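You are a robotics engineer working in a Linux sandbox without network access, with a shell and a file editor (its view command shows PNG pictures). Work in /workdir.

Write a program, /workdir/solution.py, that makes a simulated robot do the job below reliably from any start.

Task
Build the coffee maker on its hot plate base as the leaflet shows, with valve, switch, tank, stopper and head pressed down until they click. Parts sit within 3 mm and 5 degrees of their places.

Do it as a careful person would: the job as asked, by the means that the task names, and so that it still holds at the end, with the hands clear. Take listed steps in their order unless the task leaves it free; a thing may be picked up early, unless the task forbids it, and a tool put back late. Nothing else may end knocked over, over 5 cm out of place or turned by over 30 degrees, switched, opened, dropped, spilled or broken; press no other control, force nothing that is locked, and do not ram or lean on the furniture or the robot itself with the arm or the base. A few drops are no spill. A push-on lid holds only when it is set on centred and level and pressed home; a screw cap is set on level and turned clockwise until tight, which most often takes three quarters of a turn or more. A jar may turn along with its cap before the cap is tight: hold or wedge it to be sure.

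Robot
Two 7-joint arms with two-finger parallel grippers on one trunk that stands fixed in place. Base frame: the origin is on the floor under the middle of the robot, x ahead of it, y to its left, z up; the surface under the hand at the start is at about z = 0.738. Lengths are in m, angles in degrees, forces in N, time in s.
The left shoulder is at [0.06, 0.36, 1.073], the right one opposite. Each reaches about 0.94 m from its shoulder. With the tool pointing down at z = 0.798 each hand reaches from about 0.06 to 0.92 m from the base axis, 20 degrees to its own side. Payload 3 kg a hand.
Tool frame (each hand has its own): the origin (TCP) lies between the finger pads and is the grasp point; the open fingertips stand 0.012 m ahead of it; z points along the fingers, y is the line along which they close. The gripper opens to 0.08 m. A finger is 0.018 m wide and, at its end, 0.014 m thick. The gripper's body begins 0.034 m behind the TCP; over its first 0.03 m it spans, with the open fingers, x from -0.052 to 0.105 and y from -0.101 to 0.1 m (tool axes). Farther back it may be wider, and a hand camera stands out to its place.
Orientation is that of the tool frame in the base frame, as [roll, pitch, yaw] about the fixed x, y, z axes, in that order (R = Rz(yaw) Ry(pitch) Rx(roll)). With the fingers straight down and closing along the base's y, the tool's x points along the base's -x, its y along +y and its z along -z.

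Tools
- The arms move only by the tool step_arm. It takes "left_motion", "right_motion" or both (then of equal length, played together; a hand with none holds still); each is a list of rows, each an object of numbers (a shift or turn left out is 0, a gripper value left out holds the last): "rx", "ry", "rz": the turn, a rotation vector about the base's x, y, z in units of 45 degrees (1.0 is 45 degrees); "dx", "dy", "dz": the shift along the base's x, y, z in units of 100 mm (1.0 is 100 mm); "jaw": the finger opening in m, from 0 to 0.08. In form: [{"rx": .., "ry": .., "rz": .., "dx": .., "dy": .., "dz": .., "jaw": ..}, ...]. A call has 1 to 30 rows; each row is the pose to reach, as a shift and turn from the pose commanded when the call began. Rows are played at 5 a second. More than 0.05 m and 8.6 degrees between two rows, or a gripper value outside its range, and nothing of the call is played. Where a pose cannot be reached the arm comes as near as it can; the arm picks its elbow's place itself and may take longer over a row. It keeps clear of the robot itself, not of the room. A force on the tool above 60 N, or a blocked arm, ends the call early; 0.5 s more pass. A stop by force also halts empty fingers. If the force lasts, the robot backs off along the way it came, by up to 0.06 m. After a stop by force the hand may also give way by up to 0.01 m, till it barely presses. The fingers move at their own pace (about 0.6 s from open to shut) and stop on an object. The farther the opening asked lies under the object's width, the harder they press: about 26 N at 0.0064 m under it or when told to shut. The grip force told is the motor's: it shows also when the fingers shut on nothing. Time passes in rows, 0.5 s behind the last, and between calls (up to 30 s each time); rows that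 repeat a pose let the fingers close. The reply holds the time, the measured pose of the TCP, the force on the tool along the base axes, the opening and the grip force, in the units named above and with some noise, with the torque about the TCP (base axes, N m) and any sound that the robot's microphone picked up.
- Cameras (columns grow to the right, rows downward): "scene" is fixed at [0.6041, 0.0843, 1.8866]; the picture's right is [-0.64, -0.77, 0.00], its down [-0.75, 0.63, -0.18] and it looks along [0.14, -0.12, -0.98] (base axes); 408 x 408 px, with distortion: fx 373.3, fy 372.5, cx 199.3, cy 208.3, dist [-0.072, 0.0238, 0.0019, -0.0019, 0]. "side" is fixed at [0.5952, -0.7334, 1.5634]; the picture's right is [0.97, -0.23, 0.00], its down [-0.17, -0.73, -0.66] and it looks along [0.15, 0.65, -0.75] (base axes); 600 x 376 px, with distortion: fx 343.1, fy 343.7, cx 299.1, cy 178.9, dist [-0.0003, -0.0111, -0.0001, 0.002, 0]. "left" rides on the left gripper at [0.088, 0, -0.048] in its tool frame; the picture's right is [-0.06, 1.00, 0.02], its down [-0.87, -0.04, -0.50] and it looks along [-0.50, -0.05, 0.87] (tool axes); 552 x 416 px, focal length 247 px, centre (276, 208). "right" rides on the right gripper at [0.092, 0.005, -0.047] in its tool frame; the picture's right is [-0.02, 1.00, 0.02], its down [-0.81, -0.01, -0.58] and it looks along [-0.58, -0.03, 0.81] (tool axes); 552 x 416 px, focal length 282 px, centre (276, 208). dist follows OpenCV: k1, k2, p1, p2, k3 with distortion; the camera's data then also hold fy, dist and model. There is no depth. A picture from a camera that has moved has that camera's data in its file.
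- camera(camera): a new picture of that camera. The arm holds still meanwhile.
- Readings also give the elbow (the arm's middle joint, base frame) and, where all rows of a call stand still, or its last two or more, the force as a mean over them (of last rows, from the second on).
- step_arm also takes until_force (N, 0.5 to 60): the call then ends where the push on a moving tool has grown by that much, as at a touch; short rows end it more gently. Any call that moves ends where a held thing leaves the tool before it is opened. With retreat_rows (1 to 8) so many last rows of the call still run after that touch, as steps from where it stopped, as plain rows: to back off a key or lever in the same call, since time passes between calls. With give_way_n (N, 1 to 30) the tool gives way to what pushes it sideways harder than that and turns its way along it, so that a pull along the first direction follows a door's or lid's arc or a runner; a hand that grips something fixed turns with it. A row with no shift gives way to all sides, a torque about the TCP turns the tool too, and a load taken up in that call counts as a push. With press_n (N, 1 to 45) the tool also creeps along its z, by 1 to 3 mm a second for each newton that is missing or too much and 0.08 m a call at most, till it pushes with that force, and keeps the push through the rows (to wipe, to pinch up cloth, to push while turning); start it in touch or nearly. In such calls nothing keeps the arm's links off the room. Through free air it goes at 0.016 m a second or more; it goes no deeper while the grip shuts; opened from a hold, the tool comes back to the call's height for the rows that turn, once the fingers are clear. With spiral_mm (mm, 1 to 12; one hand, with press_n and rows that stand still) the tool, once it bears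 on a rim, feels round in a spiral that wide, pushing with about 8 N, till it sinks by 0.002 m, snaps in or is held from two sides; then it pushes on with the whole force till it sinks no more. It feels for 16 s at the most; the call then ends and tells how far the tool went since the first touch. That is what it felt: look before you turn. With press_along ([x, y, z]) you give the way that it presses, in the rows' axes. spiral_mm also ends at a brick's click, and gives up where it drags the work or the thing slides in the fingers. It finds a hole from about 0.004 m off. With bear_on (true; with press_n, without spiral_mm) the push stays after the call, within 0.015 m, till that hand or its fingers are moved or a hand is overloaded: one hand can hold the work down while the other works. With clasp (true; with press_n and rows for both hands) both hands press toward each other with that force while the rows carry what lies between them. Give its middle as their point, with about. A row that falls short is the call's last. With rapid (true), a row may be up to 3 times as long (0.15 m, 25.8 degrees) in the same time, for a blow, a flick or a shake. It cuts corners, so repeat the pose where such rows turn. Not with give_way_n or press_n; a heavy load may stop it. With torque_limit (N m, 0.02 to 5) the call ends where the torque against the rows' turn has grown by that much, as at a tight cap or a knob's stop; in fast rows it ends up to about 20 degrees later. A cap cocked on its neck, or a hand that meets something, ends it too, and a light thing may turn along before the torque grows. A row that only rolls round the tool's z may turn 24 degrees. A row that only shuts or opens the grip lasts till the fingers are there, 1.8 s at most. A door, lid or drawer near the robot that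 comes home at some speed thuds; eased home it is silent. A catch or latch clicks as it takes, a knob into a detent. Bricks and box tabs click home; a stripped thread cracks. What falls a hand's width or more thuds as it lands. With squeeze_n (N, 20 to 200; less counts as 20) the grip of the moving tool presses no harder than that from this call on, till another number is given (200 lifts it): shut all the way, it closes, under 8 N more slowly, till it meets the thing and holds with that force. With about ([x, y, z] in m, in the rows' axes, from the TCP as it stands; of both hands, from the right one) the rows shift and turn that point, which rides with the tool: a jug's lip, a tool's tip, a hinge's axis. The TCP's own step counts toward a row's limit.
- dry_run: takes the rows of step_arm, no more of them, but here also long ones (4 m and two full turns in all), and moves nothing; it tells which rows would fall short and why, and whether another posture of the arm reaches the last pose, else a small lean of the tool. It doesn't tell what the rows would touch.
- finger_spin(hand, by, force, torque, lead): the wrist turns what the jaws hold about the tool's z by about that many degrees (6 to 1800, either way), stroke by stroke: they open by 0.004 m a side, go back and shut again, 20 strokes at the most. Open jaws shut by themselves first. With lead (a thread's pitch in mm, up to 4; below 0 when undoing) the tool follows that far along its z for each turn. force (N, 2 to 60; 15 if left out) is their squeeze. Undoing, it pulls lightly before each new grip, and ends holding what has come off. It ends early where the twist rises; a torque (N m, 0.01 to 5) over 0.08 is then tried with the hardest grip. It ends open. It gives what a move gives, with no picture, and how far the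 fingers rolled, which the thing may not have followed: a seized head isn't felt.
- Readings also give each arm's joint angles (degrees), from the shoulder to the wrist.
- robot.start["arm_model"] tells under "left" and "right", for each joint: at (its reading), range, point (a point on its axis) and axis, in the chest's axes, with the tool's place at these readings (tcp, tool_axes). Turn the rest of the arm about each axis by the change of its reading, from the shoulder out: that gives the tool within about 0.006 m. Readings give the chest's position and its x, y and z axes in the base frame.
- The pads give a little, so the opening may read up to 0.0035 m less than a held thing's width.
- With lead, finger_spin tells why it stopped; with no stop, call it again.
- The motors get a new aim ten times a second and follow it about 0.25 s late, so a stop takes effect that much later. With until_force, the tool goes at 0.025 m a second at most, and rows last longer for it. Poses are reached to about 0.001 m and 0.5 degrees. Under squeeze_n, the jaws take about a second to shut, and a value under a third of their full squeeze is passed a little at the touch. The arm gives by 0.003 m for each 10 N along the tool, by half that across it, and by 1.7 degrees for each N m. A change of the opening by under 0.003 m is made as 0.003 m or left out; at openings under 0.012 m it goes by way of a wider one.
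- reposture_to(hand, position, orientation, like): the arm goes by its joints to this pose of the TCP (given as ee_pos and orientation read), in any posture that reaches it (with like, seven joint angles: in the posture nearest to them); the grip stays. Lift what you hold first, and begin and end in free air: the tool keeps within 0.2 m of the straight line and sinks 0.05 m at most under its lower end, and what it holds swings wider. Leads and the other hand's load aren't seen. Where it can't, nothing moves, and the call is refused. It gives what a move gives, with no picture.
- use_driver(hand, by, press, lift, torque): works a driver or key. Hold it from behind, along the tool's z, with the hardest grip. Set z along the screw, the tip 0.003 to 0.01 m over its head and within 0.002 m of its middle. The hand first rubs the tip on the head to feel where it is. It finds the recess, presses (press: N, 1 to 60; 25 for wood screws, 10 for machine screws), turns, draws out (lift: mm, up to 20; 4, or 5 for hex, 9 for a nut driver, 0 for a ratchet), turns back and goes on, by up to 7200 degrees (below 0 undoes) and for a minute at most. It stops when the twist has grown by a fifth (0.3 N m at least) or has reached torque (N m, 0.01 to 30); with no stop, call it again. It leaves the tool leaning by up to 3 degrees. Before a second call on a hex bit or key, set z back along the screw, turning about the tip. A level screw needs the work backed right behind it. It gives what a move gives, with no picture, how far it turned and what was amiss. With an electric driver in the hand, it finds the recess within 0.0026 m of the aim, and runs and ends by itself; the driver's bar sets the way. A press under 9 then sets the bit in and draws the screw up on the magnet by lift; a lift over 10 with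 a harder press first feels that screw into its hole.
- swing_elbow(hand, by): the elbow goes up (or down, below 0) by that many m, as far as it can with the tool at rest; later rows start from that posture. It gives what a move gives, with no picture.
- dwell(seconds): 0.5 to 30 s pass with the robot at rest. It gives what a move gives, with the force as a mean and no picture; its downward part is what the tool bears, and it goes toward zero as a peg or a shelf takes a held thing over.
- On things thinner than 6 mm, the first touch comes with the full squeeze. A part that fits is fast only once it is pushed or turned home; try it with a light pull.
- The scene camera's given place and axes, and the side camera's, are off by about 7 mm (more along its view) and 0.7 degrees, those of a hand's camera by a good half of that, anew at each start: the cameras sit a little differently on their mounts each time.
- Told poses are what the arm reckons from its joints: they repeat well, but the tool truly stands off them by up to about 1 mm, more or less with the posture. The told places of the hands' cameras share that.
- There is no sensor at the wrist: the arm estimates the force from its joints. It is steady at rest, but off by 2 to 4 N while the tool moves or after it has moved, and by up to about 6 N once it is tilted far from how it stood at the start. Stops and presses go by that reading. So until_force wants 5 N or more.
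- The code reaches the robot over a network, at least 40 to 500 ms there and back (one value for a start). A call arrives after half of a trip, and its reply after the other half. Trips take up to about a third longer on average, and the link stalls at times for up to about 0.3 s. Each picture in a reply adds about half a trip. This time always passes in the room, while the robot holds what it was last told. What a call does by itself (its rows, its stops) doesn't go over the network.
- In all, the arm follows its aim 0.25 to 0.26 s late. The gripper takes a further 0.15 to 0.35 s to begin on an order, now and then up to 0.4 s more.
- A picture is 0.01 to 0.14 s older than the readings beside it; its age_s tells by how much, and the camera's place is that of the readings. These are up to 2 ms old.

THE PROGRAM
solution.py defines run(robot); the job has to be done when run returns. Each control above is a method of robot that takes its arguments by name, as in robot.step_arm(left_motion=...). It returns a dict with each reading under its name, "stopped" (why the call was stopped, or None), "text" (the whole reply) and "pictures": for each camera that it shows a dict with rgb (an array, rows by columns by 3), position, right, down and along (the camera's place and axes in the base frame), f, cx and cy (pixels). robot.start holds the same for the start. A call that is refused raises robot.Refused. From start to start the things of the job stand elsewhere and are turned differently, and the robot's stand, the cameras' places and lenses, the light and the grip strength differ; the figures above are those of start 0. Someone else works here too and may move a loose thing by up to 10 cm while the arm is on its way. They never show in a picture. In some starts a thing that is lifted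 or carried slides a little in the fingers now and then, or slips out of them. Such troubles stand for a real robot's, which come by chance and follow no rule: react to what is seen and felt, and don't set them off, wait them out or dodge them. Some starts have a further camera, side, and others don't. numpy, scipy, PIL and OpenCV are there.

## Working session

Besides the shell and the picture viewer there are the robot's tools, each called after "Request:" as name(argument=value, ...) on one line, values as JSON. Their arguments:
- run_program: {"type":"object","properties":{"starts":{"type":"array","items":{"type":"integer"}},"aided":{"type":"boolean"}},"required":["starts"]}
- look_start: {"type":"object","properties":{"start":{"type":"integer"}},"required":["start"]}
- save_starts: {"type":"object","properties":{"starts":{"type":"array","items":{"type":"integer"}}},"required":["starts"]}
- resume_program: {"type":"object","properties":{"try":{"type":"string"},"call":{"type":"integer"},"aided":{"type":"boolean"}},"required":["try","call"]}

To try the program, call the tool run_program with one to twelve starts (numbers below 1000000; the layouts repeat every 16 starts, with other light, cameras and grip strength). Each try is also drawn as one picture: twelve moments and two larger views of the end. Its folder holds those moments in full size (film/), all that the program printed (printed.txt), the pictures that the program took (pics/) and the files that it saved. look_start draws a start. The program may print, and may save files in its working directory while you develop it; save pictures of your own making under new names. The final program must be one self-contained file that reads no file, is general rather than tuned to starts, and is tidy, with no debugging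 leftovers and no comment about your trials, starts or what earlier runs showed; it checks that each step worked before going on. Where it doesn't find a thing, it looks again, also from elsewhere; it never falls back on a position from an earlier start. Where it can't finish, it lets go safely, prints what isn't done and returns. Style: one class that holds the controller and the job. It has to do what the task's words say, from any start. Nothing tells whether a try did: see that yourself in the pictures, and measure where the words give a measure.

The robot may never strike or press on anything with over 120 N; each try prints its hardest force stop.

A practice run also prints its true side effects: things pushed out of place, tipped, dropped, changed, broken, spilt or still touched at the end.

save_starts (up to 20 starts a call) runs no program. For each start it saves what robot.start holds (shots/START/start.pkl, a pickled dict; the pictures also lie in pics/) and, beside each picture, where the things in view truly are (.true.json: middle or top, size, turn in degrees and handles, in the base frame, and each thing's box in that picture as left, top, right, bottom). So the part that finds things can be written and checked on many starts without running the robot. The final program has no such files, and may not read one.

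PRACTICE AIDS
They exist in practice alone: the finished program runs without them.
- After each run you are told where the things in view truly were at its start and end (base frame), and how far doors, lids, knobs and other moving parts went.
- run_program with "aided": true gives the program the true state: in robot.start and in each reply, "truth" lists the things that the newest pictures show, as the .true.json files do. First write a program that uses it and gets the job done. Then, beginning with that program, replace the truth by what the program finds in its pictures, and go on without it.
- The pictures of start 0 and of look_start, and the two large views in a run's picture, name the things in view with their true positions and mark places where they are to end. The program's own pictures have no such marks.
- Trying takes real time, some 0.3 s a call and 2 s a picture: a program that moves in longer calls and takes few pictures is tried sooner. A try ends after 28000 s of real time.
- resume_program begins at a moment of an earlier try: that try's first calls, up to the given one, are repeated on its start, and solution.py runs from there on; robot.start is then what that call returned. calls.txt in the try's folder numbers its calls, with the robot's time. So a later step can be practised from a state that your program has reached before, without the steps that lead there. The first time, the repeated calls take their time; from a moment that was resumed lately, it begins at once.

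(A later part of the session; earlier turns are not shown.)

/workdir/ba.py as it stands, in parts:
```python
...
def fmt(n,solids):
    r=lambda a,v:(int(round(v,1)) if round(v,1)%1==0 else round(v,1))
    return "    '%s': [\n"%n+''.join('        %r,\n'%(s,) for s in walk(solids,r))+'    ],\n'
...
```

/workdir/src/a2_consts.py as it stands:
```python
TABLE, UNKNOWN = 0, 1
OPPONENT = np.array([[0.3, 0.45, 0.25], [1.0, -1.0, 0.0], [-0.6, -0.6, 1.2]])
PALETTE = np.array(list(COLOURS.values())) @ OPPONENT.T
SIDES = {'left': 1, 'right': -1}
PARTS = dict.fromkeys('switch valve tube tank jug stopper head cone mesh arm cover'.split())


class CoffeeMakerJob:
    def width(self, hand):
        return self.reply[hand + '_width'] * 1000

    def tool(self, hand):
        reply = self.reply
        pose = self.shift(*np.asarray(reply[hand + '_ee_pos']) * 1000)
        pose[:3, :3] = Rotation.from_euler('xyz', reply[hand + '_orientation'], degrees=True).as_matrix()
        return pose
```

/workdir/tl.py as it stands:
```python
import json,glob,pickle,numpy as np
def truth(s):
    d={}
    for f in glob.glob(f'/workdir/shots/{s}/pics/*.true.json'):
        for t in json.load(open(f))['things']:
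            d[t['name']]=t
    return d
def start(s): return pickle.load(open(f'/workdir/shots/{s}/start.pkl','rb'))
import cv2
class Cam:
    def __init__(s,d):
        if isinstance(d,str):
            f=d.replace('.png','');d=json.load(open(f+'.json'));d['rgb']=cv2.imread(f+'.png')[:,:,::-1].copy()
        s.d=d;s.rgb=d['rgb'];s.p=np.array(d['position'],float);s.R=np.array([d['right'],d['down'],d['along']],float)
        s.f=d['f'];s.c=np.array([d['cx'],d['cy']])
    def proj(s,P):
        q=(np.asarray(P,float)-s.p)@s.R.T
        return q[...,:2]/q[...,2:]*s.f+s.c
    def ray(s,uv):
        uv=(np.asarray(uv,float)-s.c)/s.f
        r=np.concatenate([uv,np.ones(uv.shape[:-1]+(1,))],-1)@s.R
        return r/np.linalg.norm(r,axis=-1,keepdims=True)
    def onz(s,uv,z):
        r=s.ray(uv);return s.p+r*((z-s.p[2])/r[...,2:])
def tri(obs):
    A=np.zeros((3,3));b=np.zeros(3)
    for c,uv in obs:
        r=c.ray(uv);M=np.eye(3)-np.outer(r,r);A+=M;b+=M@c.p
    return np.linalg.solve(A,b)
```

```bash
cd /workdir && cat src/b_vision.py off.py
```

```text
    # ------------------------------------------------------------------ geometry

    @staticmethod
    def shift(x=0.0, y=0.0, z=0.0):
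        pose = np.eye(4)
        pose[:3, 3] = x, y, z
        return pose

    @staticmethod
    def turn(x=0.0, y=0.0, z=0.0):
        pose = np.eye(4)
        pose[:3, :3] = cv2.Rodrigues(np.radians([x, y, z]).astype(float))[0]
        return pose

    @staticmethod
    def apply(pose, points):
        return np.asarray(points, float) @ pose[:3, :3].T + pose[:3, 3]

    @staticmethod
    def rotation(pose):
        return Rotation.from_matrix(pose[:3, :3]).as_rotvec(degrees=True)

    @staticmethod
    def yaw(pose):
        return np.degrees(np.arctan2(pose[1, 0], pose[0, 0]))

    @staticmethod
    def tilt(pose):
        return np.degrees(np.arccos(np.clip(pose[2, 2], -1, 1)))

    @staticmethod
    def unit(vectors):
        return vectors / (np.linalg.norm(vectors, axis=-1, keepdims=True) + 1e-12)

    # ------------------------------------------------------------------ models

    @staticmethod
    def primitives(solids):
        """Splits solids into boxes (colour, low, high) and cone bands (colour, x, y, r0, z0, r1, z1)."""
        boxes, bands = [], []
        for kind, colour, *size in solids:
            colour = list(COLOURS).index(colour)
            if kind == 'lathe':
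                bands += [(colour, *size[0], *a, *b) for a, b in zip(size[1], size[1][1:])]
                continue
            (x0, x1), (y0, y1), (z0, z1) = size[:3]
            w = size[3] if len(size) > 3 else 0
            spans = [(x0, x1, y0, y1)]
            if kind == 'frame':
                spans = [(x0, x1, y0, y0 + w), (x0, x1, y1 - w, y1),
                         (x0, x0 + w, y0 + w, y1 - w), (x1 - w, x1, y0 + w, y1 - w)]
            elif w:
                spans = [(x0, x1, y0 + w, y1 - w), (x0 + w, x1 - w, y0, y1)]
                for x, y in product((x0 + w, x1 - w), (y0 + w, y1 - w)):
                    bands += [(colour, x, y, w, z0, w, z1), (colour, x, y, w, z1, 0, z1)]
            boxes += [(colour, a, c, z0, b, d, z1) for a, b, c, d in spans]
        return np.array(boxes, float).reshape(-1, 7), np.array(bands, float).reshape(-1, 7)

    @staticmethod
    def spread(length, gap):
        """Fractions that divide a length into pieces of about the given size."""
        count = max(1, int(length / gap + 0.537))
        return (np.arange(count) + 0.5) / count

    def build_model(self, solids, scale=1.0):
        """A model holds its primitives, samples along their edges and a cloud on their surface."""
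        boxes, bands = self.primitives(solids)
        boxes[:, 1:] *= scale
        bands[:, 1:] *= scale
        edges, cloud = [], []
        for index, (colour, *corners) in enumerate(boxes):
            low, high = np.reshape(corners, (2, 3))
            for axis, pick in product(range(3), product((0, 1), repeat=2)):
                along = self.spread(high[axis] - low[axis], 1.0)
                at = np.tile(np.insert(np.array(pick, float), axis, 0), (len(along), 1))
                at[:, axis] = along
                edges.append(np.c_[low + at * (high - low), np.tile([*np.eye(3)[axis], index], (len(at), 1))])
            grid = np.array(list(product(*[np.linspace(0, 1, int(s / 5) + 2) for s in high - low])))
            grid = grid[((grid == 0) | (grid == 1)).any(1)]
            cloud.append(np.c_[low + grid * (high - low), np.full(len(grid), colour)])
        for index, (colour, x, y, r0, z0, r1, z1) in enumerate(bands, len(boxes)):
            for r, z in ((r0, z0), (r1, z1)):
                a = 2 * np.pi * self.spread(2 * np.pi * r, 1.0)
                edges.append(np.c_[x + r * np.cos(a), y + r * np.sin(a), z + 0 * a,
                                   -np.sin(a), np.cos(a), 0 * a, index + 0 * a])
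            for r, z in np.linspace((r0, z0), (r1, z1), int(np.hypot(r1 - r0, z1 - z0) / 5) + 2):
                a = 2 * np.pi * self.spread(2 * np.pi * r, 4.0)
                cloud.append(np.c_[x + r * np.cos(a), y + r * np.sin(a), z + 0 * a, colour + 0 * a])
        cloud = np.vstack(cloud)
        low, high = cloud[:, :3].min(0), cloud[:, :3].max(0)
        return Record(boxes=boxes, bands=bands, edges=np.vstack(edges), cloud=cloud[:, :3], low=low, high=high,
                      colours=np.r_[boxes[:, 0], bands[:, 0]].astype(int), main=solids[0][1],
                      body=cloud[cloud[:, 3] == list(COLOURS).index(solids[0][1]), :3],
                      centre=(low + high) / 2, radius=np.linalg.norm(high - low) / 2)

    def set_scale(self, scale):
        self.scale = scale
        self.models = {name: self.build_model(solids, scale if name == 'base' or name in PARTS else 1.0)
                       for name, solids in SHAPES.items()}

    @staticmethod
    def hit_boxes(low, high, origin, rays):
        """The distance along each ray to each box; infinite where it misses."""
        near, far = -np.inf, np.inf
        for axis in range(3):
            slope = 1 / (rays[:, axis, None] + 1e-12)
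            a, b = (low[:, axis] - origin[axis]) * slope, (high[:, axis] - origin[axis]) * slope
            near, far = np.maximum(near, np.minimum(a, b)), np.minimum(far, np.maximum(a, b))
        return np.where((near <= far) & (far > 0), near, np.inf)

    @staticmethod
    def hit_bands(bands, origin, rays):
        _, x, y, r0, z0, r1, z1 = bands.T
        dx, dy, dz = rays.T[:, :, None]
        ox, oy, oz = origin[0] - x, origin[1] - y, origin[2]
        flat = np.abs(z1 - z0) < 0.01
        slope = np.where(flat, 0, r1 - r0) / np.where(flat, 1, z1 - z0)
        radius = r0 + slope * (oz - z0)
        a = dx * dx + dy * dy - (slope * dz) ** 2 + 1e-12
        b = ox * dx + oy * dy - radius * slope * dz
        square = b * b - a * (ox * ox + oy * oy - radius ** 2)
        root = np.sqrt(np.maximum(square, 0))
        t = (z0 - oz) / (dz + 1e-12)
        r = np.hypot(ox + t * dx, oy + t * dy)
        best = np.where(flat & (t > 0) & ((r - r0) * (r - r1) <= 0), t, np.inf)
        for t in ((-b - root) / a, (-b + root) / a):
            z = oz + t * dz
            best = np.where(~flat & (square > 0) & (t > 0) & (t < best) & ((z - z0) * (z - z1) <= 0), t, best)
        return best

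    def cast(self, things, origin, rays):
        """For each ray the colour that it meets, and which primitive of the first thing (else -1)."""
        depth = np.where(rays[:, 2] < 0, (self.table - 1 - origin[2]) / (rays[:, 2] - 1e-12), np.inf)
        colour = np.where(depth < 3000, TABLE, UNKNOWN)
        depth = np.full(len(rays), np.inf)
        primitive = np.full(len(rays), -1)
        for number, (name, pose) in enumerate(things):
            model = self.models[name]
            start, local = (origin - pose[:3, 3]) @ pose[:3, :3], rays @ pose[:3, :3]
            near = np.flatnonzero(self.hit_boxes(model.low[None] - 1, model.high[None] + 1, start, local)[:, 0] < depth)
            if not len(near):
                continue
            hits = np.c_[self.hit_boxes(model.boxes[:, 1:4], model.boxes[:, 4:], start, local[near]),
                         self.hit_bands(model.bands, start, local[near])]
            first, distance = hits.argmin(1), hits.min(1)
            closer = distance < depth[near]
            near, first = near[closer], first[closer]
            depth[near], colour[near] = distance[closer], model.colours[first]
            primitive[near] = first if number == 0 else -1
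        return colour, primitive

    def edge_samples(self, model, eye):
        """The model's fixed edges and the outlines of its round faces as seen from a point."""
        samples = [model.edges]
        for index, (_, x, y, r0, z0, r1, z1) in enumerate(model.bands, len(model.boxes)):
            if abs(z1 - z0) < 1:
                continue
            cosine = (r0 + (r1 - r0) / (z1 - z0) * (eye[2] - z0)) / (np.hypot(eye[0] - x, eye[1] - y) + 1e-9)
            for side in (-1, 1) if abs(cosine) < 1 else ():
                a = np.arctan2(eye[1] - y, eye[0] - x) + side * np.arccos(cosine)
                p, q = (np.array([x + r * np.cos(a), y + r * np.sin(a), z]) for r, z in ((r0, z0), (r1, z1)))
                along = self.spread(np.linalg.norm(q - p), 1.0)[:, None]
                samples.append(np.c_[p + along * (q - p), np.tile([*self.unit(q - p), index], (len(along), 1))])
        return np.vstack(samples)

    # ------------------------------------------------------------------ pictures

    def make_view(self, camera, data):
        told = self.shift(*np.asarray(data['position']) * 1000)
        told[:3, :3] = Rotation.from_matrix(np.array([data['right'], data['down'], data['along']]).T).as_matrix()
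        hands = []
        for hand in SIDES:
            tool, half = self.tool(hand), self.width(hand) / 2
            hands += [('finger', tool @ self.turn(z=a) @ self.shift(y=half)) for a in (0, 180)]
            hands += [('palm', tool)] if hand != camera else []
        return Record(camera=camera, told=told, f=data['f'], centre=np.array([data['cx'], data['cy']]) - 0.5,
                      rgb=np.asarray(data['rgb'])[..., :3].astype(np.float32), hands=hands, masks={})

    def eye(self, view):
        return view.told @ self.mounts[view.camera]

    def project(self, view, points):
        """Pixel positions of points, and whether they lie in the picture."""
        local = self.apply(np.linalg.inv(self.eye(view)), points)
        pixels = local[..., :2] / np.maximum(local[..., 2:], 1.0) * view.f + view.centre
        return pixels, (local[..., 2] > 25) & (np.abs(pixels - view.centre) < view.centre - 4).all(-1)

    def rays(self, view, pixels):
        return self.unit(np.c_[(pixels - view.centre) / view.f, np.ones(len(pixels))]) @ self.eye(view)[:3, :3].T

    @staticmethod
    def sample(image, pixels):
        pixels = np.clip(pixels, -10, 2000).astype(np.float32)
        return cv2.remap(image, pixels[..., 0], pixels[..., 1], cv2.INTER_LINEAR, borderMode=cv2.BORDER_REPLICATE)

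    def expected_edges(self, view, name, poses, gap=2.5):
        """Points of a thing at which the view should show a change of colour, with normal and change."""
        model, pose, origin = self.models[name], poses[name], self.eye(view)[:3, 3]
        samples = self.edge_samples(model, (origin - pose[:3, 3]) @ pose[:3, :3])
        distance = np.linalg.norm(self.apply(pose, model.centre) - origin)
        gap *= np.clip(model.radius / 50, 0.5, 1.6)
        ids = np.arange(0, len(samples), max(1, round(gap * distance / view.f)))
        points = self.apply(pose, samples[ids, :3])
        pixels, keep = self.project(view, points)
        tangent = self.project(view, points + samples[ids, 3:6] @ pose[:3, :3].T)[0] - pixels
        normals = self.unit(tangent)[:, ::-1] * (1, -1)
        keep &= np.linalg.norm(tangent, axis=1) > 0.2 * view.f / distance
        things = [(name, pose)] + [item for item in poses.items() if item[0] != name] + view.hands

        def sides(offset):
            probes = np.r_[pixels[keep] - offset * normals[keep], pixels[keep] + offset * normals[keep]]
            return (a.reshape(2, -1) for a in self.cast(things, origin, self.rays(view, probes)))

        colours, primitive = sides(0.2)
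        change = PALETTE[colours[1]] - PALETTE[colours[0]]
        real = ((primitive == samples[ids[keep], 6]).any(0) & (colours != UNKNOWN).all(0)
                & (np.linalg.norm(change, axis=1) > 18))
        keep[keep] = real
        clean = (next(sides(1.3)) == colours[:, real]).all(0)
        keep[keep] = clean
        return Record(ids=ids[keep], points=points[keep], normals=normals[keep], change=change[real][clean])

    def find_edges(self, view, pixels, edges, span):
        """How far along its normal each expected edge is found (pixels), and how distinct it is (0 to 1)."""
        steps = np.arange(-np.ceil(span) - 1.5, np.ceil(span) + 1.6, 0.5)
        line = pixels[:, None] + steps[:, None] * edges.normals[:, None]
        tangent = (edges.normals[:, ::-1] * (1, -1))[:, None]
        strip = sum(self.sample(view.rgb, line + k * tangent) for k in (-1.1, 0, 1.1)) / 3
        profile = np.einsum('nsc,nc->ns', strip, self.unit(edges.change) @ OPPONENT)
        slope = profile[:, 4:] + profile[:, 3:-1] - profile[:, 1:-3] - profile[:, :-4]
        before, peak, after = slope[:, :-2], slope[:, 1:-1], slope[:, 2:]
        size = np.maximum(peak, 0) / np.linalg.norm(edges.change, axis=1)[:, None]
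        rating = np.where((peak >= before) & (peak > after), size, 0) * np.exp(-(steps[3:-3] / span) ** 2)
        at = np.arange(len(pixels)), rating.argmax(1)
        bend = np.minimum(before[at] - 2 * peak[at] + after[at], -1e-6)
        offset = steps[3:-3][at[1]] + np.clip(0.25 * (before[at] - after[at]) / bend, -0.5, 0.5)
        distinct = np.clip(np.minimum(size[at] / 0.25, (peak[at] - 5) / 7), 0, 1)
        return offset, distinct * (rating[at] > 0)

    def fit(self, guess, views, slack, frame=None, spans=(6, 3, 1.5), calibrate=False):
        """Moves the guessed things as one body till their edges lie on those in the views.

        slack tells how far (mm, degrees) they may be off along and about the axes of the frame.
        With calibrate, the size of the things and the mounts of the cameras are fitted too.
        The score is the share of the expected edges that is there.
        """
        first = next(iter(guess))
        frame = self.shift(*guess[first][:3, 3]) if frame is None else frame
        loose = np.r_[slack, 0.03, np.tile([4, 4, 5, 0.5, 0.5, 0.5], 2)][:19 if calibrate else 6] + 1e-4
        total, poses, grown = np.zeros(len(loose)), dict(guess), 1.0
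        score = count = 0
        for span in spans:
            scene = {**self.poses, **poses}
            sets = [(view, self.expected_edges(view, name, scene)) for view in views for name in poses]
            sets = [(view, edges) for view, edges in sets if len(edges.points)]
            count = sum(len(edges.points) for _, edges in sets)
            if count < 8:
                return Record(poses=poses, pose=poses[first], score=0.0, count=count)
            moved = np.eye(4)
            for _ in range(4):
                rows, offsets, weights = [], [], []
                origin, pivot = poses[first][:3, 3], frame[:3, 3] + frame[:3, :3] @ total[:3]
                for view, edges in sets:
                    eye = self.eye(view)
                    points = origin + grown * (self.apply(moved, edges.points) - origin)
                    offset, distinct = self.find_edges(view, self.project(view, points)[0], edges, span)
                    local = self.apply(np.linalg.inv(eye), points)
                    pull = np.c_[edges.normals, -(edges.normals * local[:, :2]).sum(1) / local[:, 2]]
                    pull *= view.f / local[:, 2:]
                    world = pull @ eye[:3, :3].T
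                    row = [world @ frame[:3, :3], np.radians(np.cross(points - pivot, world)) @ frame[:3, :3]]
                    if calibrate:
                        mount = -np.c_[pull, np.radians(np.cross(local, pull))]
                        row += [(world * (points - origin)).sum(1)[:, None]]
                        row += [mount * (view.camera == hand) for hand in SIDES]
                    rows.append(np.hstack(row))
                    offsets.append(offset)
                    weights.append(distinct)
                rows, offsets, weights = np.vstack(rows), np.concatenate(offsets), np.concatenate(weights)
                step = np.zeros(len(loose))
                for width in (span, span / 2, span / 3):
                    weighted = rows.T * (weights / (1 + ((offsets - rows @ step) / width) ** 2) ** 2)
                    step = np.linalg.solve(weighted @ rows + np.diag(loose ** -2),
                                           weighted @ offsets - total / loose ** 2)
                total += step
                score = float(np.mean(weights * (np.abs(offsets - rows @ step) < 1.2)))
                change = (self.shift(*pivot + frame[:3, :3] @ step[:3]) @ self.turn(*frame[:3, :3] @ step[3:6])
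                          @ self.shift(*-pivot))
                moved = change @ moved
                poses = {name: change @ pose for name, pose in poses.items()}
                if calibrate:
                    grown *= 1 + step[6]
                    for hand, twist in zip(SIDES, step[7:].reshape(2, 6)):
                        self.mounts[hand] = self.mounts[hand] @ self.shift(*twist[:3]) @ self.turn(*twist[3:])
            if calibrate:
                self.set_scale(self.scale * grown)
                grown = 1.0
        return Record(poses=poses, pose=poses[first], score=score, count=count)

import glob,pickle,json,sys,time,numpy as np,cv2
import tl
np.set_printoptions(precision=2,suppress=True,linewidth=170)
SRC=''.join(open(f).read() for f in ['/workdir/src/a_shapes.py','/workdir/src/a2_consts.py']+sorted(glob.glob('/workdir/src/[b-h]_*.py')))
open('/workdir/_lib.py','w').write(SRC)
from _lib import *
import _lib
LONG=dict(base='hot plate base',tube='riser tube',jug='steel jug',cone='filter cone',mesh='mesh filter',arm='spray arm',cover='top cover',valve='inlet valve',switch='rocker switch',tank='water tank',stopper='jug stopper',head='brew head')
def mk(scale=1.,table=738.):
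    j=CoffeeMakerJob.__new__(CoffeeMakerJob);j.mounts={h:np.eye(4) for h in SIDES};j.table=table;j.poses={};j.set_scale(scale);return j
def tscale(T):
    r=tl.truth(10);return sum(sum(T[n]['size']) for n in LONG.values())/sum(sum(r[n]['size']) for n in LONG.values())
def tposes(j,T):
    o={}
    for n,l in LONG.items():
        if l not in T: continue
        t=T[l];c=j.models[n].centre
        o[n]=j.shift(*np.array(t['centre'])*1000)@j.turn(z=t['yaw'])@j.shift(-c[0],-c[1],-t['size'][2]*500)
    return o
def overlay(j,v,names,poses=None,k=2,crop=None,size=None):
    poses={**j.poses,**(poses or {})}
    im=((v.rgb/255)**.65*255).astype(np.uint8);o=np.zeros(2)
    if crop:
        px=j.project(v,j.apply(poses[crop],j.models[crop].cloud))[0];px=np.clip(px,0,[551,415])
        c=(px.min(0)+px.max(0))/2;h=np.ptp(px,axis=0).max()/2+12;k=size/2/h;o=c-h
        im=cv2.warpAffine(im,np.array([[k,0,-o[0]*k],[0,k,-o[1]*k]]),(size,size),flags=cv2.INTER_CUBIC)
    else: im=cv2.warpAffine(im,np.array([[k,0,0],[0,k,0.]]),(int(552*k),int(416*k)),flags=cv2.INTER_CUBIC)
    for n in names:
        e=j.expected_edges(v,n,poses)
        if not len(e.points): continue
        px=j.project(v,e.points)[0];off,d=j.find_edges(v,px,e,2)
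        for p,a,b in zip(px,off,d):
            cv2.circle(im,tuple(int(q) for q in (p-o)*k*16),20,(0,255,0) if abs(a)<1.2 and b>.5 else (255,0,255),-1,cv2.LINE_AA,4)
    return im[::-1,::-1].copy()
def sheet(ims,cols,out='/workdir/pics/m.png'):
    ims=list(ims)
    while len(ims)%cols: ims.append(ims[0]*0)
    cv2.imwrite(out,np.vstack([np.hstack(ims[i:i+cols]) for i in range(0,len(ims),cols)])[...,::-1])
def oldview(j,st,h,d):
    j.reply=st;rel=np.linalg.inv(j.make_view(h,st['pictures'][h]).told)@j.tool(h)
    v=j.make_view(h,d);v.tool=v.told@rel;v.hands=[('finger',v.tool@j.turn(z=a)@j.shift(y=40)) for a in(0,180)];return v
def fileviews(j,files,s):
    st=tl.start(s);return [oldview(j,st,'left' if 'left' in f else 'right',tl.Cam(f).d) for f in files]
def surveyviews(j,s):
    st,o=pickle.load(open(f'/workdir/runs/007_start{s}/survey.pkl','rb'))
    return [oldview(j,st,h,r['pictures'][h]) for h,r in o if h!='scene']
```

```bash
cd /workdir && cat explib.py src/survey0.py ba.py rep.py tl.py mont.py
```

```text
import numpy as np, pickle
from scipy.spatial.transform import Rotation as Rot
DOWN=np.diag([-1.,1,-1])
def rz(d): return Rot.from_euler('z',d,degrees=True).as_matrix()
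def ry(d): return Rot.from_euler('y',d,degrees=True).as_matrix()
def rx(d): return Rot.from_euler('x',d,degrees=True).as_matrix()
class X:
    def __init__(s,robot):
        s.r=robot; s.last=robot.start
        s.cmd={h:s.meas(h) for h in('left','right')}
        s.mount={}
        for h in s.cmd:
            p,R=s.cmd[h]; c=robot.start['pictures'][h]
            s.mount[h]=(R.T@(c['position']-p), R.T@np.array([c['right'],c['down'],c['along']]).T)
        s.truth={t['name']:t for t in robot.start.get('truth',[])}
        s.n=0
    def meas(s,h):
        return np.array(s.last[h+'_ee_pos']),Rot.from_euler('xyz',s.last[h+'_orientation'],degrees=True).as_matrix()
    def move(s,h,p,R=None,jaw=None,step=.04,rstep=8,hold=0,**kw):
        p=np.array(p,float)
        while True:
            p0,R0=s.cmd[h]
            if R is None:R=R0
            d=p-p0; rv=Rot.from_matrix(R@R0.T).as_rotvec(degrees=True)
            n=max(1,int(np.ceil(max(np.linalg.norm(d)/step,np.linalg.norm(rv)/rstep))))
            m=min(n,30-hold); rows=[]
            for i in list(range(1,m+1))+[m]*hold:
                a=d*i/n*10;b=rv*i/n/45
                row=dict(dx=a[0],dy=a[1],dz=a[2],rx=b[0],ry=b[1],rz=b[2])
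                if jaw is not None: row['jaw']=jaw
                rows.append({k:float(v) for k,v in row.items()})
            s.last=s.r.step_arm(**{h+'_motion':rows},**kw)
            s.cmd[h]=(p0+d*m/n,Rot.from_rotvec(rv*m/n,degrees=True).as_matrix()@R0)
            print('MOVE',h,np.round(s.cmd[h][0],4),kw,list(s.last.get('pictures',{})));print('   ',s.last[h+'_ee_pos'],s.last[h+'_orientation'],s.last[h+'_joint angles'],s.last['stopped'])
            if s.last['stopped'] or np.linalg.norm(s.meas(h)[0]-s.cmd[h][0])>.005:
                s.cmd[h]=s.meas(h); return s.last
            if m==n: return s.last
    def view(s,h,target,dist,R):
        cp,cR=s.mount[h]
        pos=np.array(target)-dist*(R@cR[:,2])
        s.move(h,pos-R@cp,R)
        return s.shot(h)
    def shot(s,h):
        r=s.r.camera(camera=h)
        for t in r.get('truth',[]): s.truth[t['name']]=t
        return r
def run(robot):
    x=X(robot); out=[]
    def shot(h):
        r=x.shot(h); out.append((h,r))
    x.move('left',[.5,.42,1.1],DOWN); x.move('right',[.5,-.36,1.1],DOWN)
    shot('scene')
    for h,sg in(('right',1),('left',-1)):
        for p,yaw,tilt in [((.68,-.16,1.05),-70,0),((.6,-.28,1.08),0,15),((.62,-.02,1.03),0,10),((.70,-.08,1.03),90,0),((.70,0,1.02),180,-20),((.76,-.28,1.06),180,-25)]:
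            p=np.array(p); p[1]=p[1]*sg+(.12 if sg<0 else 0)
            R=ry(tilt)@rz(yaw*sg)@DOWN
            x.move(h,p,R,hold=2,step=.048,rstep=8.4); shot(h)
        x.move(h,[.6,-.36*sg,1.1],rz(90*sg)@DOWN)
        if sg>0:
            x.last=robot.reposture_to(hand=h,position=[.48,-.38,1.1],orientation=[180,0,180],like=[0,-20,0,135,0,65,0]); x.cmd[h]=x.meas(h)
    pickle.dump((robot.start,out),open('survey.pkl','wb'))
    print(x.last['right_joint angles'])
from off import *
import copy,scipy.sparse as sp
def walk(solids,f):
    out=[]
    for kind,col,*z in solids:
        if kind=='lathe': out.append((kind,col,(f('x',z[0][0]),f('y',z[0][1])),[(f('r',a),f('z',b)) for a,b in z[1]]))
        else: out.append((kind,col,*[tuple(f(ax,v) for v in q) for ax,q in zip('xyz',z)],*[f('w',w) for w in z[3:]]))
    return out
def keys(solids):
    k=set();walk(solids,lambda a,v:k.add((a,abs(v))) if v else 0);return sorted(k)
def bump(solids,d): return walk(solids,lambda a,v:float(v+np.sign(v)*d.get((a,abs(v)),0)))
def fmt(n,solids):
    r=lambda a,v:(int(round(v,1)) if round(v,1)%1==0 else round(v,1))
    return "    '%s': [\n"%n+''.join('        %r,\n'%(s,) for s in walk(solids,r))+'    ],\n'
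if __name__=='__main__':
  S0=copy.deepcopy(SHAPES);names=list(LONG)
  K={n:keys(S0[n]) for n in names};D={n:dict.fromkeys(K[n],0.) for n in names}
  data=[]
  for s in [10,0,1,2,3,4,5,6,7,8,11,12,13]:
    T=tl.truth(s);tab=np.mean([(T[l]['centre'][2]-T[l]['size'][2]/2)*1000 for n,l in LONG.items() if n not in('valve','tube')])
    j=mk(tscale(T),tab);j.poses=tposes(j,T)
    for n in names: j.poses[n][2,3]=tab+2.8*(n in('valve','tube'))
    for n in('valve','tube'): j.poses[n+' stand']=j.poses[n]@j.shift(z=-2.8)
    j.true={n:p.copy() for n,p in j.poses.items()}
    if s==10:
        fs=[f for f in sorted(glob.glob('runs/00[34]*/pics/*left.png')+glob.glob('runs/00[34]*/pics/*right.png')) if (('003_s' in f and int(f.split('/')[-1][:3])>=27) or ('004_s' in f and int(f.split('/')[-1][:3])<=74))]
        V=fileviews(j,fs,10)
    else: V=surveyviews(j,s)
    j.bias=np.zeros(2);data.append((s,j,V))
  for it,span in enumerate([10,6,4,3,2,2,1.5,1.5]):
    idx={}
    def I(*k): return idx.setdefault(k,len(idx))
    NP=2000;H=np.zeros((NP,NP));g=np.zeros(NP);sc={n:[] for n in names}
    def prior(i,val,sig): H[i,i]+=sig**-2;g[i]-=val/sig**2
    j=data[0][1]
    PM={n:[j.build_model(bump(S0[n],{**D[n],k:D[n][k]+1e-5})) for k in K[n]]+[j.build_model(SHAPES[n])] for n in names} if it>=2 else {}
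    for s,j,V in data:
        j.set_scale(j.scale)
        for v in V:
            eye=j.eye(v);hi=list(SIDES).index(v.camera)
            for n in names:
                e=j.expected_edges(v,n,j.poses)
                if len(e.points)<5: continue
                off,w=j.find_edges(v,j.project(v,e.points)[0],e,span);pol=j.unit(e.change)[:,0];off=off-pol*j.bias[hi]
                sc[n]+=list(w*(abs(off)<.6))
                w=w/(1+(off/span*2)**2)**2*(1.5 if s==10 else 1)
                l=j.apply(np.linalg.inv(eye),e.points);pull=np.c_[e.normals,-(e.normals*l[:,:2]).sum(1)/l[:,2]]*v.f/l[:,2:];wd=pull@eye[:3,:3].T
                P=j.poses[n];cr=np.radians(np.cross(e.points-P[:3,3],wd))
                cols=[wd[:,:2],cr,-pull,-np.radians(np.cross(l,pull)),pol[:,None]];ii=[I(s,n,a) for a in range(5)]+[I(s,v.camera,a) for a in range(7)]
                if PM:
                    el=(eye[:3,3]-P[:3,3])@P[:3,:3]/j.scale;S=j.edge_samples(PM[n][-1],el);own=j.edge_samples(j.models[n],el*j.scale)[e.ids]
                    from scipy.spatial import cKDTree
                    W=np.r_[1,1,1,3,3,3,100];own[:,:3]/=j.scale;ids=cKDTree(S*W).query(own*W)[1]
                    for k,m in zip(K[n],PM[n]):
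                        S1=j.edge_samples(m,el)
                        if len(S1)==len(S): cols.append((((S1[ids,:3]-S[ids,:3])*1e5*j.scale@P[:3,:3].T)*wd).sum(1)[:,None]);ii.append(I(n,k))
                A=np.hstack(cols);H[np.ix_(ii,ii)]+=(A.T*w)@A;g[ii]+=(A.T*w)@off
        for n in names:
            for a in range(2): prior(I(s,n,a),(j.poses[n]-j.true[n])[a,3],.3);prior(I(s,n,2+a),0,1 if n=='tube' else .001)
            prior(I(s,n,4),0,1)
        for h in SIDES:
            for a in range(7): prior(I(s,h,a),0,4 if a<6 or it>2 else .001)
    for n in PM:
        for k in K[n]: prior(I(n,k),D[n][k],.5)
    N=len(idx);x=np.linalg.solve(H[:N,:N],g[:N])
    for s,j,V in data:
        for n in names:
            d=[x[I(s,n,a)] for a in range(5)];p=j.poses[n][:3,3].copy();j.poses[n]=j.shift(*p+[d[0],d[1],0])@j.turn(*d[2:])@j.shift(*-p)@j.poses[n]
        for hi,h in enumerate(SIDES):
            d=[x[I(s,h,a)] for a in range(7)];j.mounts[h]=j.mounts[h]@j.shift(*d[:3])@j.turn(*d[3:6]);j.bias[hi]+=d[6]
    for n in PM:
        for k in K[n]: D[n][k]+=x[I(n,k)]
    for z in(33.1,33.5,33.6): D['base']['z',z]=max(D['base']['z',z],D['base']['z',33]+33.05-z)
    D['tank']['z',2.3]=D['tank']['z',2.5]
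    for n in PM: SHAPES[n]=bump(S0[n],D[n])
    print(it,{n:round(float(np.mean(v)),2) for n,v in sc.items()},flush=True)
  for s,j,V in data: print(s,j.bias,[np.r_[m[:3,3],j.rotation(m)] for m in j.mounts.values()],round(j.tilt(j.poses['tube']),2))
  for n in names: print(n,[(k[0],k[1],round(float(k[1]+d),1)) for k,d in D[n].items() if abs(d)>.15])
  pickle.dump(({n:SHAPES[n] for n in names},{s:(j.scale,j.table,j.mounts,j.poses) for s,j,V in data}),open('ba.pkl','wb'))
def rep(f,*pairs):
    f='/workdir/'+f;s=open(f).read()
    for a,b in zip(pairs[::2],pairs[1::2]):
        assert s.count(a)==1,(s.count(a),a)
        s=s.replace(a,b)
    open(f,'w').write(s)
import json,glob,pickle,numpy as np
def truth(s):
    d={}
    for f in glob.glob(f'/workdir/shots/{s}/pics/*.true.json'):
        for t in json.load(open(f))['things']:
            d[t['name']]=t
    return d
def start(s): return pickle.load(open(f'/workdir/shots/{s}/start.pkl','rb'))
import cv2
class Cam:
    def __init__(s,d):
        if isinstance(d,str):
            f=d.replace('.png','');d=json.load(open(f+'.json'));d['rgb']=cv2.imread(f+'.png')[:,:,::-1].copy()
        s.d=d;s.rgb=d['rgb'];s.p=np.array(d['position'],float);s.R=np.array([d['right'],d['down'],d['along']],float)
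        s.f=d['f'];s.c=np.array([d['cx'],d['cy']])
    def proj(s,P):
        q=(np.asarray(P,float)-s.p)@s.R.T
        return q[...,:2]/q[...,2:]*s.f+s.c
    def ray(s,uv):
        uv=(np.asarray(uv,float)-s.c)/s.f
        r=np.concatenate([uv,np.ones(uv.shape[:-1]+(1,))],-1)@s.R
        return r/np.linalg.norm(r,axis=-1,keepdims=True)
    def onz(s,uv,z):
        r=s.ray(uv);return s.p+r*((z-s.p[2])/r[...,2:])
def tri(obs):
    A=np.zeros((3,3));b=np.zeros(3)
    for c,uv in obs:
        r=c.ray(uv);M=np.eye(3)-np.outer(r,r);A+=M;b+=M@c.p
    return np.linalg.solve(A,b)
import sys,cv2,numpy as np
# mont.py out cols scale rot files...
out,cols,sc,rot=sys.argv[1],int(sys.argv[2]),float(sys.argv[3]),int(sys.argv[4])
ims=[]
for f in sys.argv[5:]:
    im=cv2.imread(f)
    if rot: im=im[::-1,::-1]
    if rot==2: im=((im/255.)**.6*255).astype(np.uint8)
    im=cv2.resize(im,None,fx=sc,fy=sc,interpolation=cv2.INTER_CUBIC if sc>=1 else cv2.INTER_AREA)
    cv2.putText(im,'/'.join(f.split('/')[-3::2]),(3,14),0,.5,(0,255,255),1)
    ims.append(im)
H=max(i.shape[0] for i in ims);W=max(i.shape[1] for i in ims)
ims=[cv2.copyMakeBorder(i,0,H-i.shape[0],0,W-i.shape[1],0) for i in ims]
while len(ims)%cols: ims.append(ims[0]*0)
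cv2.imwrite(out,np.vstack([np.hstack(ims[i:i+cols]) for i in range(0,len(ims),cols)]))
```

View /workdir/start0/pics/000_side.png

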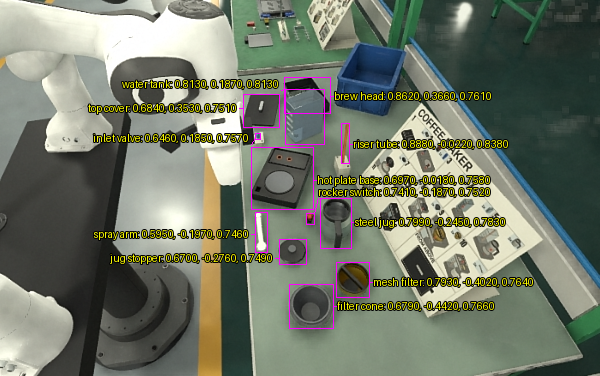

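```bash
cd /workdir && ls runs runs/003* runs/003*/pics | head -120; ls runs/007_start0/pics; python3 -c "
import pickle
from ba import *
S,D=pickle.load(open('ba.pkl','rb'))
for n in S: print(fmt(n,S[n]),end='')
T=tl.truth(10)
for n,t in T.items(): print(n,np.round(np.array(t['size'])*1000,1), {k:v for k,v in t.items() if k not in('name','size','box')})
"
```

```text
runs:
002_start10
003_start10
004_start10
006_start10
007_start0
007_start1
007_start11
007_start12
007_start13
007_start2
007_start3
007_start4
007_start5
007_start6
007_start7
007_start8

runs/003_start10:
calls.txt
film
film.png
pics
printed.txt
solution.py

runs/003_start10/pics:
000_left.json
000_left.png
000_right.json
000_right.png
000_scene.json
000_scene.png
000_side.json
000_side.png
002_right.json
002_right.png
004_right.json
004_right.png
007_right.json
007_right.png
009_right.json
009_right.png
011_right.json
011_right.png
014_right.json
014_right.png
016_right.json
016_right.png
018_right.json
018_right.png
021_right.json
021_right.png
023_right.json
023_right.png
027_right.json
027_right.png
029_right.json
029_right.png
032_right.json
032_right.png
034_right.json
034_right.png
037_right.json
037_right.png
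039_right.json
039_right.png
041_right.json
041_right.png
044_right.json
044_right.png
048_left.json
048_left.png
051_left.json
051_left.png
054_left.json
054_left.png
058_left.json
058_left.png
060_left.json
060_left.png
062_left.json
062_left.png
065_left.json
065_left.png
000_left.json
000_left.png
000_right.json
000_right.png
000_scene.json
000_scene.png
000_side.json
000_side.png
003_scene.json
003_scene.png
005_right.json
005_right.png
008_right.json
008_right.png
010_right.json
010_right.png
013_right.json
013_right.png
015_right.json
015_right.png
018_right.json
018_right.png
023_left.json
023_left.png
026_left.json
026_left.png
028_left.json
028_left.png
031_left.json
031_left.png
033_left.json
033_left.png
036_left.json
036_left.png
    'base': [
        ('box', 'black', (-105.2, 105.2), (-73.2, 73.2), (0, 32.2), 8.4),
        ('frame', 'black', (-102.7, -31.5), (-63.8, 63.8), (32.2, 39.4), 2.3),
        ('lathe', 'black', (38.9, 0), [(49.3, 32.2), (49.3, 36.9), (44.6, 36.9), (44.6, 32.2)]),
        ('lathe', 'grey', (38.9, 0), [(0, 35.7), (44.6, 35.7)]),
        ('lathe', 'copper', (-67.4, 0), [(4.9, 33.1), (8.3, 33.1)]),
        ('lathe', 'hole', (-67.4, 0), [(0, 33.1), (4.9, 33.1)]),
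        ('lathe', 'copper', (-67.4, -35.2), [(6, 33.1), (9.3, 33.1)]),
        ('lathe', 'hole', (-67.4, -35.2), [(0, 33.1), (6, 33.1)]),
        ('box', 'hole', (73.3, 94.1), (-63.5, -48.2), (30, 32.2)),
    ],
    'tube': [
        ('lathe', 'copper', (0, 0), [(0, 0), (4.8, 0), (4.8, 200.9), (0, 200.9)]),
    ],
    'jug': [
        ('lathe', 'black', (0, 0), [(37.9, 79.5), (37.9, 92.3), (38.1, 90.7), (33.1, 90.7), (33.9, 68)]),
        ('box', 'black', (36.1, 79.5), (-7.9, 7.9), (78.7, 90.3)),
        ('box', 'black', (70.5, 83.9), (-8.6, 8.6), (24.8, 87.3), 4.1),
        ('lathe', 'steel', (0, 0), [(0, 0), (43.9, 0), (43.9, 59.9), (37.9, 79.5)]),
    ],
    'cone': [
        ('lathe', 'grey', (0, 0), [(0, 0), (23.5, 0), (45.1, 31.1), (45.1, 42.7), (51.7, 42.7), (51.7, 45.6), (45.1, 45.6), (45.1, 56.1), (42, 56.1), (42, 31), (21.5, 2.5), (0, 2.5)]),
    ],
    'mesh': [
        ('lathe', 'yellow', (0, 0), [(21.9, 2), (40.5, 31.4), (40.5, 47.6)]),
        ('lathe', 'yellow', (0, 0), [(36.7, 47.6), (36.7, 28.7), (19.9, 2.5)]),
        ('lathe', 'black', (0, 0), [(40.5, 47.6), (40.5, 52.4), (36.7, 52.4), (36.7, 47.6)]),
        ('lathe', 'black', (0, 0), [(0, 0), (21.9, 0), (21.9, 2), (19.9, 2.5), (0, 2.5)]),
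        ('box', 'black', (-37.6, 37.6), (-3.9, 3.9), (40.1, 52.4)),
    ],
    'arm': [
        ('box', 'white', (-52, 45), (-6.1, 6.1), (4.7, 13.6)),
        ('lathe', 'white', (-56, 0), [(0, 0), (8.2, 0), (8.2, 14.1), (8, 14.7), (0, 14.7)]),
        ('lathe', 'white', (50.7, 0), [(0, 2.4), (13.1, 2.4), (13.1, 13.1), (12, 14.7), (0, 14.7)]),
    ],
    'cover': [
        ('box', 'black', (-99.3, 99.3), (-62.7, 62.7), (6.9, 8.9), 3.9),
        ('box', 'black', (-94.9, 94.9), (-58.8, 58.8), (0, 6.9), 3.9),
        ('box', 'unknown', (-28.4, 28.4), (-5.9, 5.9), (8.9, 25.3), 4.1),
        ('box', 'silver', (-28.4, 28.4), (-5.9, 5.9), (25.3, 25.3), 4.1),
    ],
    'valve': [
        ('lathe', 'blue', (0, 0), [(0, 0), (5.8, 0), (5.8, 13.7), (6.9, 13.7), (6.9, 29.8), (4.9, 32.8), (0, 32.8)]),
    ],
    'switch': [
        ('box', 'red', (-9.3, 9.3), (-6.2, 6.2), (19.8, 26), 3.5),
        ('box', 'red', (-7.8, 7.8), (-5, 5), (26, 27.5)),
        ('box', 'black', (-11.5, 11.5), (-8.6, 8.6), (15.3, 19.8)),
        ('box', 'black', (-9.5, 9.5), (-6.5, 6.5), (0, 15.3)),
    ],
    'tank': [
        ('frame', 'clear', (-32.1, 32.1), (-60.4, 60.4), (0, 155.5), 2.3),
        ('box', 'clear', (-32.1, 32.1), (-60.4, 60.4), (0, 2.1)),
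        ('lathe', 'gap', (0, 0), [(0, 2.3), (6.4, 2.3)]),
        ('lathe', 'gap', (0, -35.1), [(0, 2.3), (8.4, 2.3)]),
    ],
    'stopper': [
        ('lathe', 'black', (0, 0), [(0, 0), (31.6, 0), (31.6, 7.2), (38.1, 7.2), (38.1, 9.4), (35.7, 10.9), (0, 10.9)]),
        ('lathe', 'grey', (0, 0), [(10.7, 10.9), (10.7, 22.3), (0, 22.3)]),
    ],
    'head': [
        ('frame', 'black', (-99.1, 99.1), (-62.5, 62.5), (7.7, 45.5), 2.1),
        ('frame', 'black', (-95.1, -37.6), (-56.8, 56.8), (0, 10.8), 3.5),
        ('frame', 'black', (-98.3, 98.3), (-57.5, 57.5), (7.7, 10.8), 8.9),
        ('frame', 'black', (-18, 97.8), (-59, 59), (7.7, 10.8), 11.7),
        ('box', 'black', (-42.6, -17), (-57.9, 57.9), (7.7, 10.8)),
        ('lathe', 'black', (40.5, 0), [(49.3, 7.7), (49.3, 0), (45.9, 0), (45.9, 10.8), (57.5, 10.8)]),
        ('box', 'black', (-26.7, -19.9), (-10.8, 10.8), (10.8, 30.6)),
        ('box', 'black', (-26.7, -19.9), (-10.8, -7.6), (30.6, 39.5)),
        ('box', 'black', (-26.7, -19.9), (7.6, 10.8), (30.6, 39.5)),
        ('box', 'steel', (-94, 94), (-62.9, -62), (17.3, 38.5)),
        ('box', 'black', (-8, 6), (-49, -35), (7.7, 10.8)),
        ('box', 'black', (-8, 6), (35, 49), (7.7, 10.8)),
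        ('box', 'black', (76, 90), (-49, -35), (7.7, 10.8)),
        ('box', 'black', (76, 90), (35, 49), (7.7, 10.8)),
    ],
hot plate base [211. 147.  40.] {'centre': [0.651, 0.054, 0.755], 'yaw': -90.0, 'tilt': 0, 'foot_top_z': [0.735, 0.775]}
riser tube [ 10.  10. 201.] {'centre': [0.857, 0.046, 0.839], 'yaw': -89.0, 'tilt': 0, 'foot_top_z': [0.738, 0.94]}
steel jug [128.  88.  93.] {'centre': [0.776, -0.159, 0.782], 'yaw': -79.0, 'tilt': 0, 'foot_top_z': [0.735, 0.828]}
filter cone [104. 104.  57.] {'centre': [0.761, -0.333, 0.764], 'yaw': -75.0, 'tilt': 0, 'foot_top_z': [0.735, 0.792]}
mesh filter [81. 81. 53.] {'centre': [0.619, -0.365, 0.762], 'yaw': -122.0, 'tilt': 0, 'foot_top_z': [0.735, 0.788]}
spray arm [129.  27.  15.] {'centre': [0.578, -0.161, 0.743], 'yaw': -96.0, 'tilt': 0, 'foot_top_z': [0.735, 0.75]}
top cover [198. 125.  26.] {'centre': [0.638, 0.444, 0.748], 'yaw': -92.0, 'tilt': 0, 'foot_top_z': [0.735, 0.762]}
inlet valve [15. 15. 33.] {'centre': [0.599, 0.231, 0.755], 'yaw': -89.0, 'tilt': 0, 'foot_top_z': [0.738, 0.771]}
rocker switch [23. 18. 28.] {'centre': [0.625, -0.11, 0.749], 'yaw': -105.0, 'tilt': 0, 'foot_top_z': [0.735, 0.764]}
water tank [ 64. 121. 156.] {'centre': [0.746, 0.216, 0.813], 'yaw': -84.0, 'tilt': 0, 'foot_top_z': [0.735, 0.892]}
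jug stopper [76. 76. 23.] {'centre': [0.672, -0.2, 0.747], 'yaw': -72.0, 'tilt': 0, 'foot_top_z': [0.735, 0.758]}
brew head [198. 125.  47.] {'centre': [0.806, 0.463, 0.759], 'yaw': -90.0, 'tilt': 0, 'foot_top_z': [0.735, 0.782]}
leaflet [410. 188. 259.] {'centre': [0.96, -0.297, 0.865], 'yaw': -88.0, 'tilt': 0, 'foot_top_z': [0.735, 0.994]}
```

```bash
cd /workdir && python3 mont.py pics/m.png 3 1.15 1 runs/003_start10/pics/{007,009,011,014,016,018}_right.png && python3 mont.py pics/m2.png 4 0.85 2 runs/003_start10/pics/{027,029,032,034,037,039,041,044}_right.png runs/003_start10/pics/{048,051,054,058}_left.png
```

```text
(no output)
```

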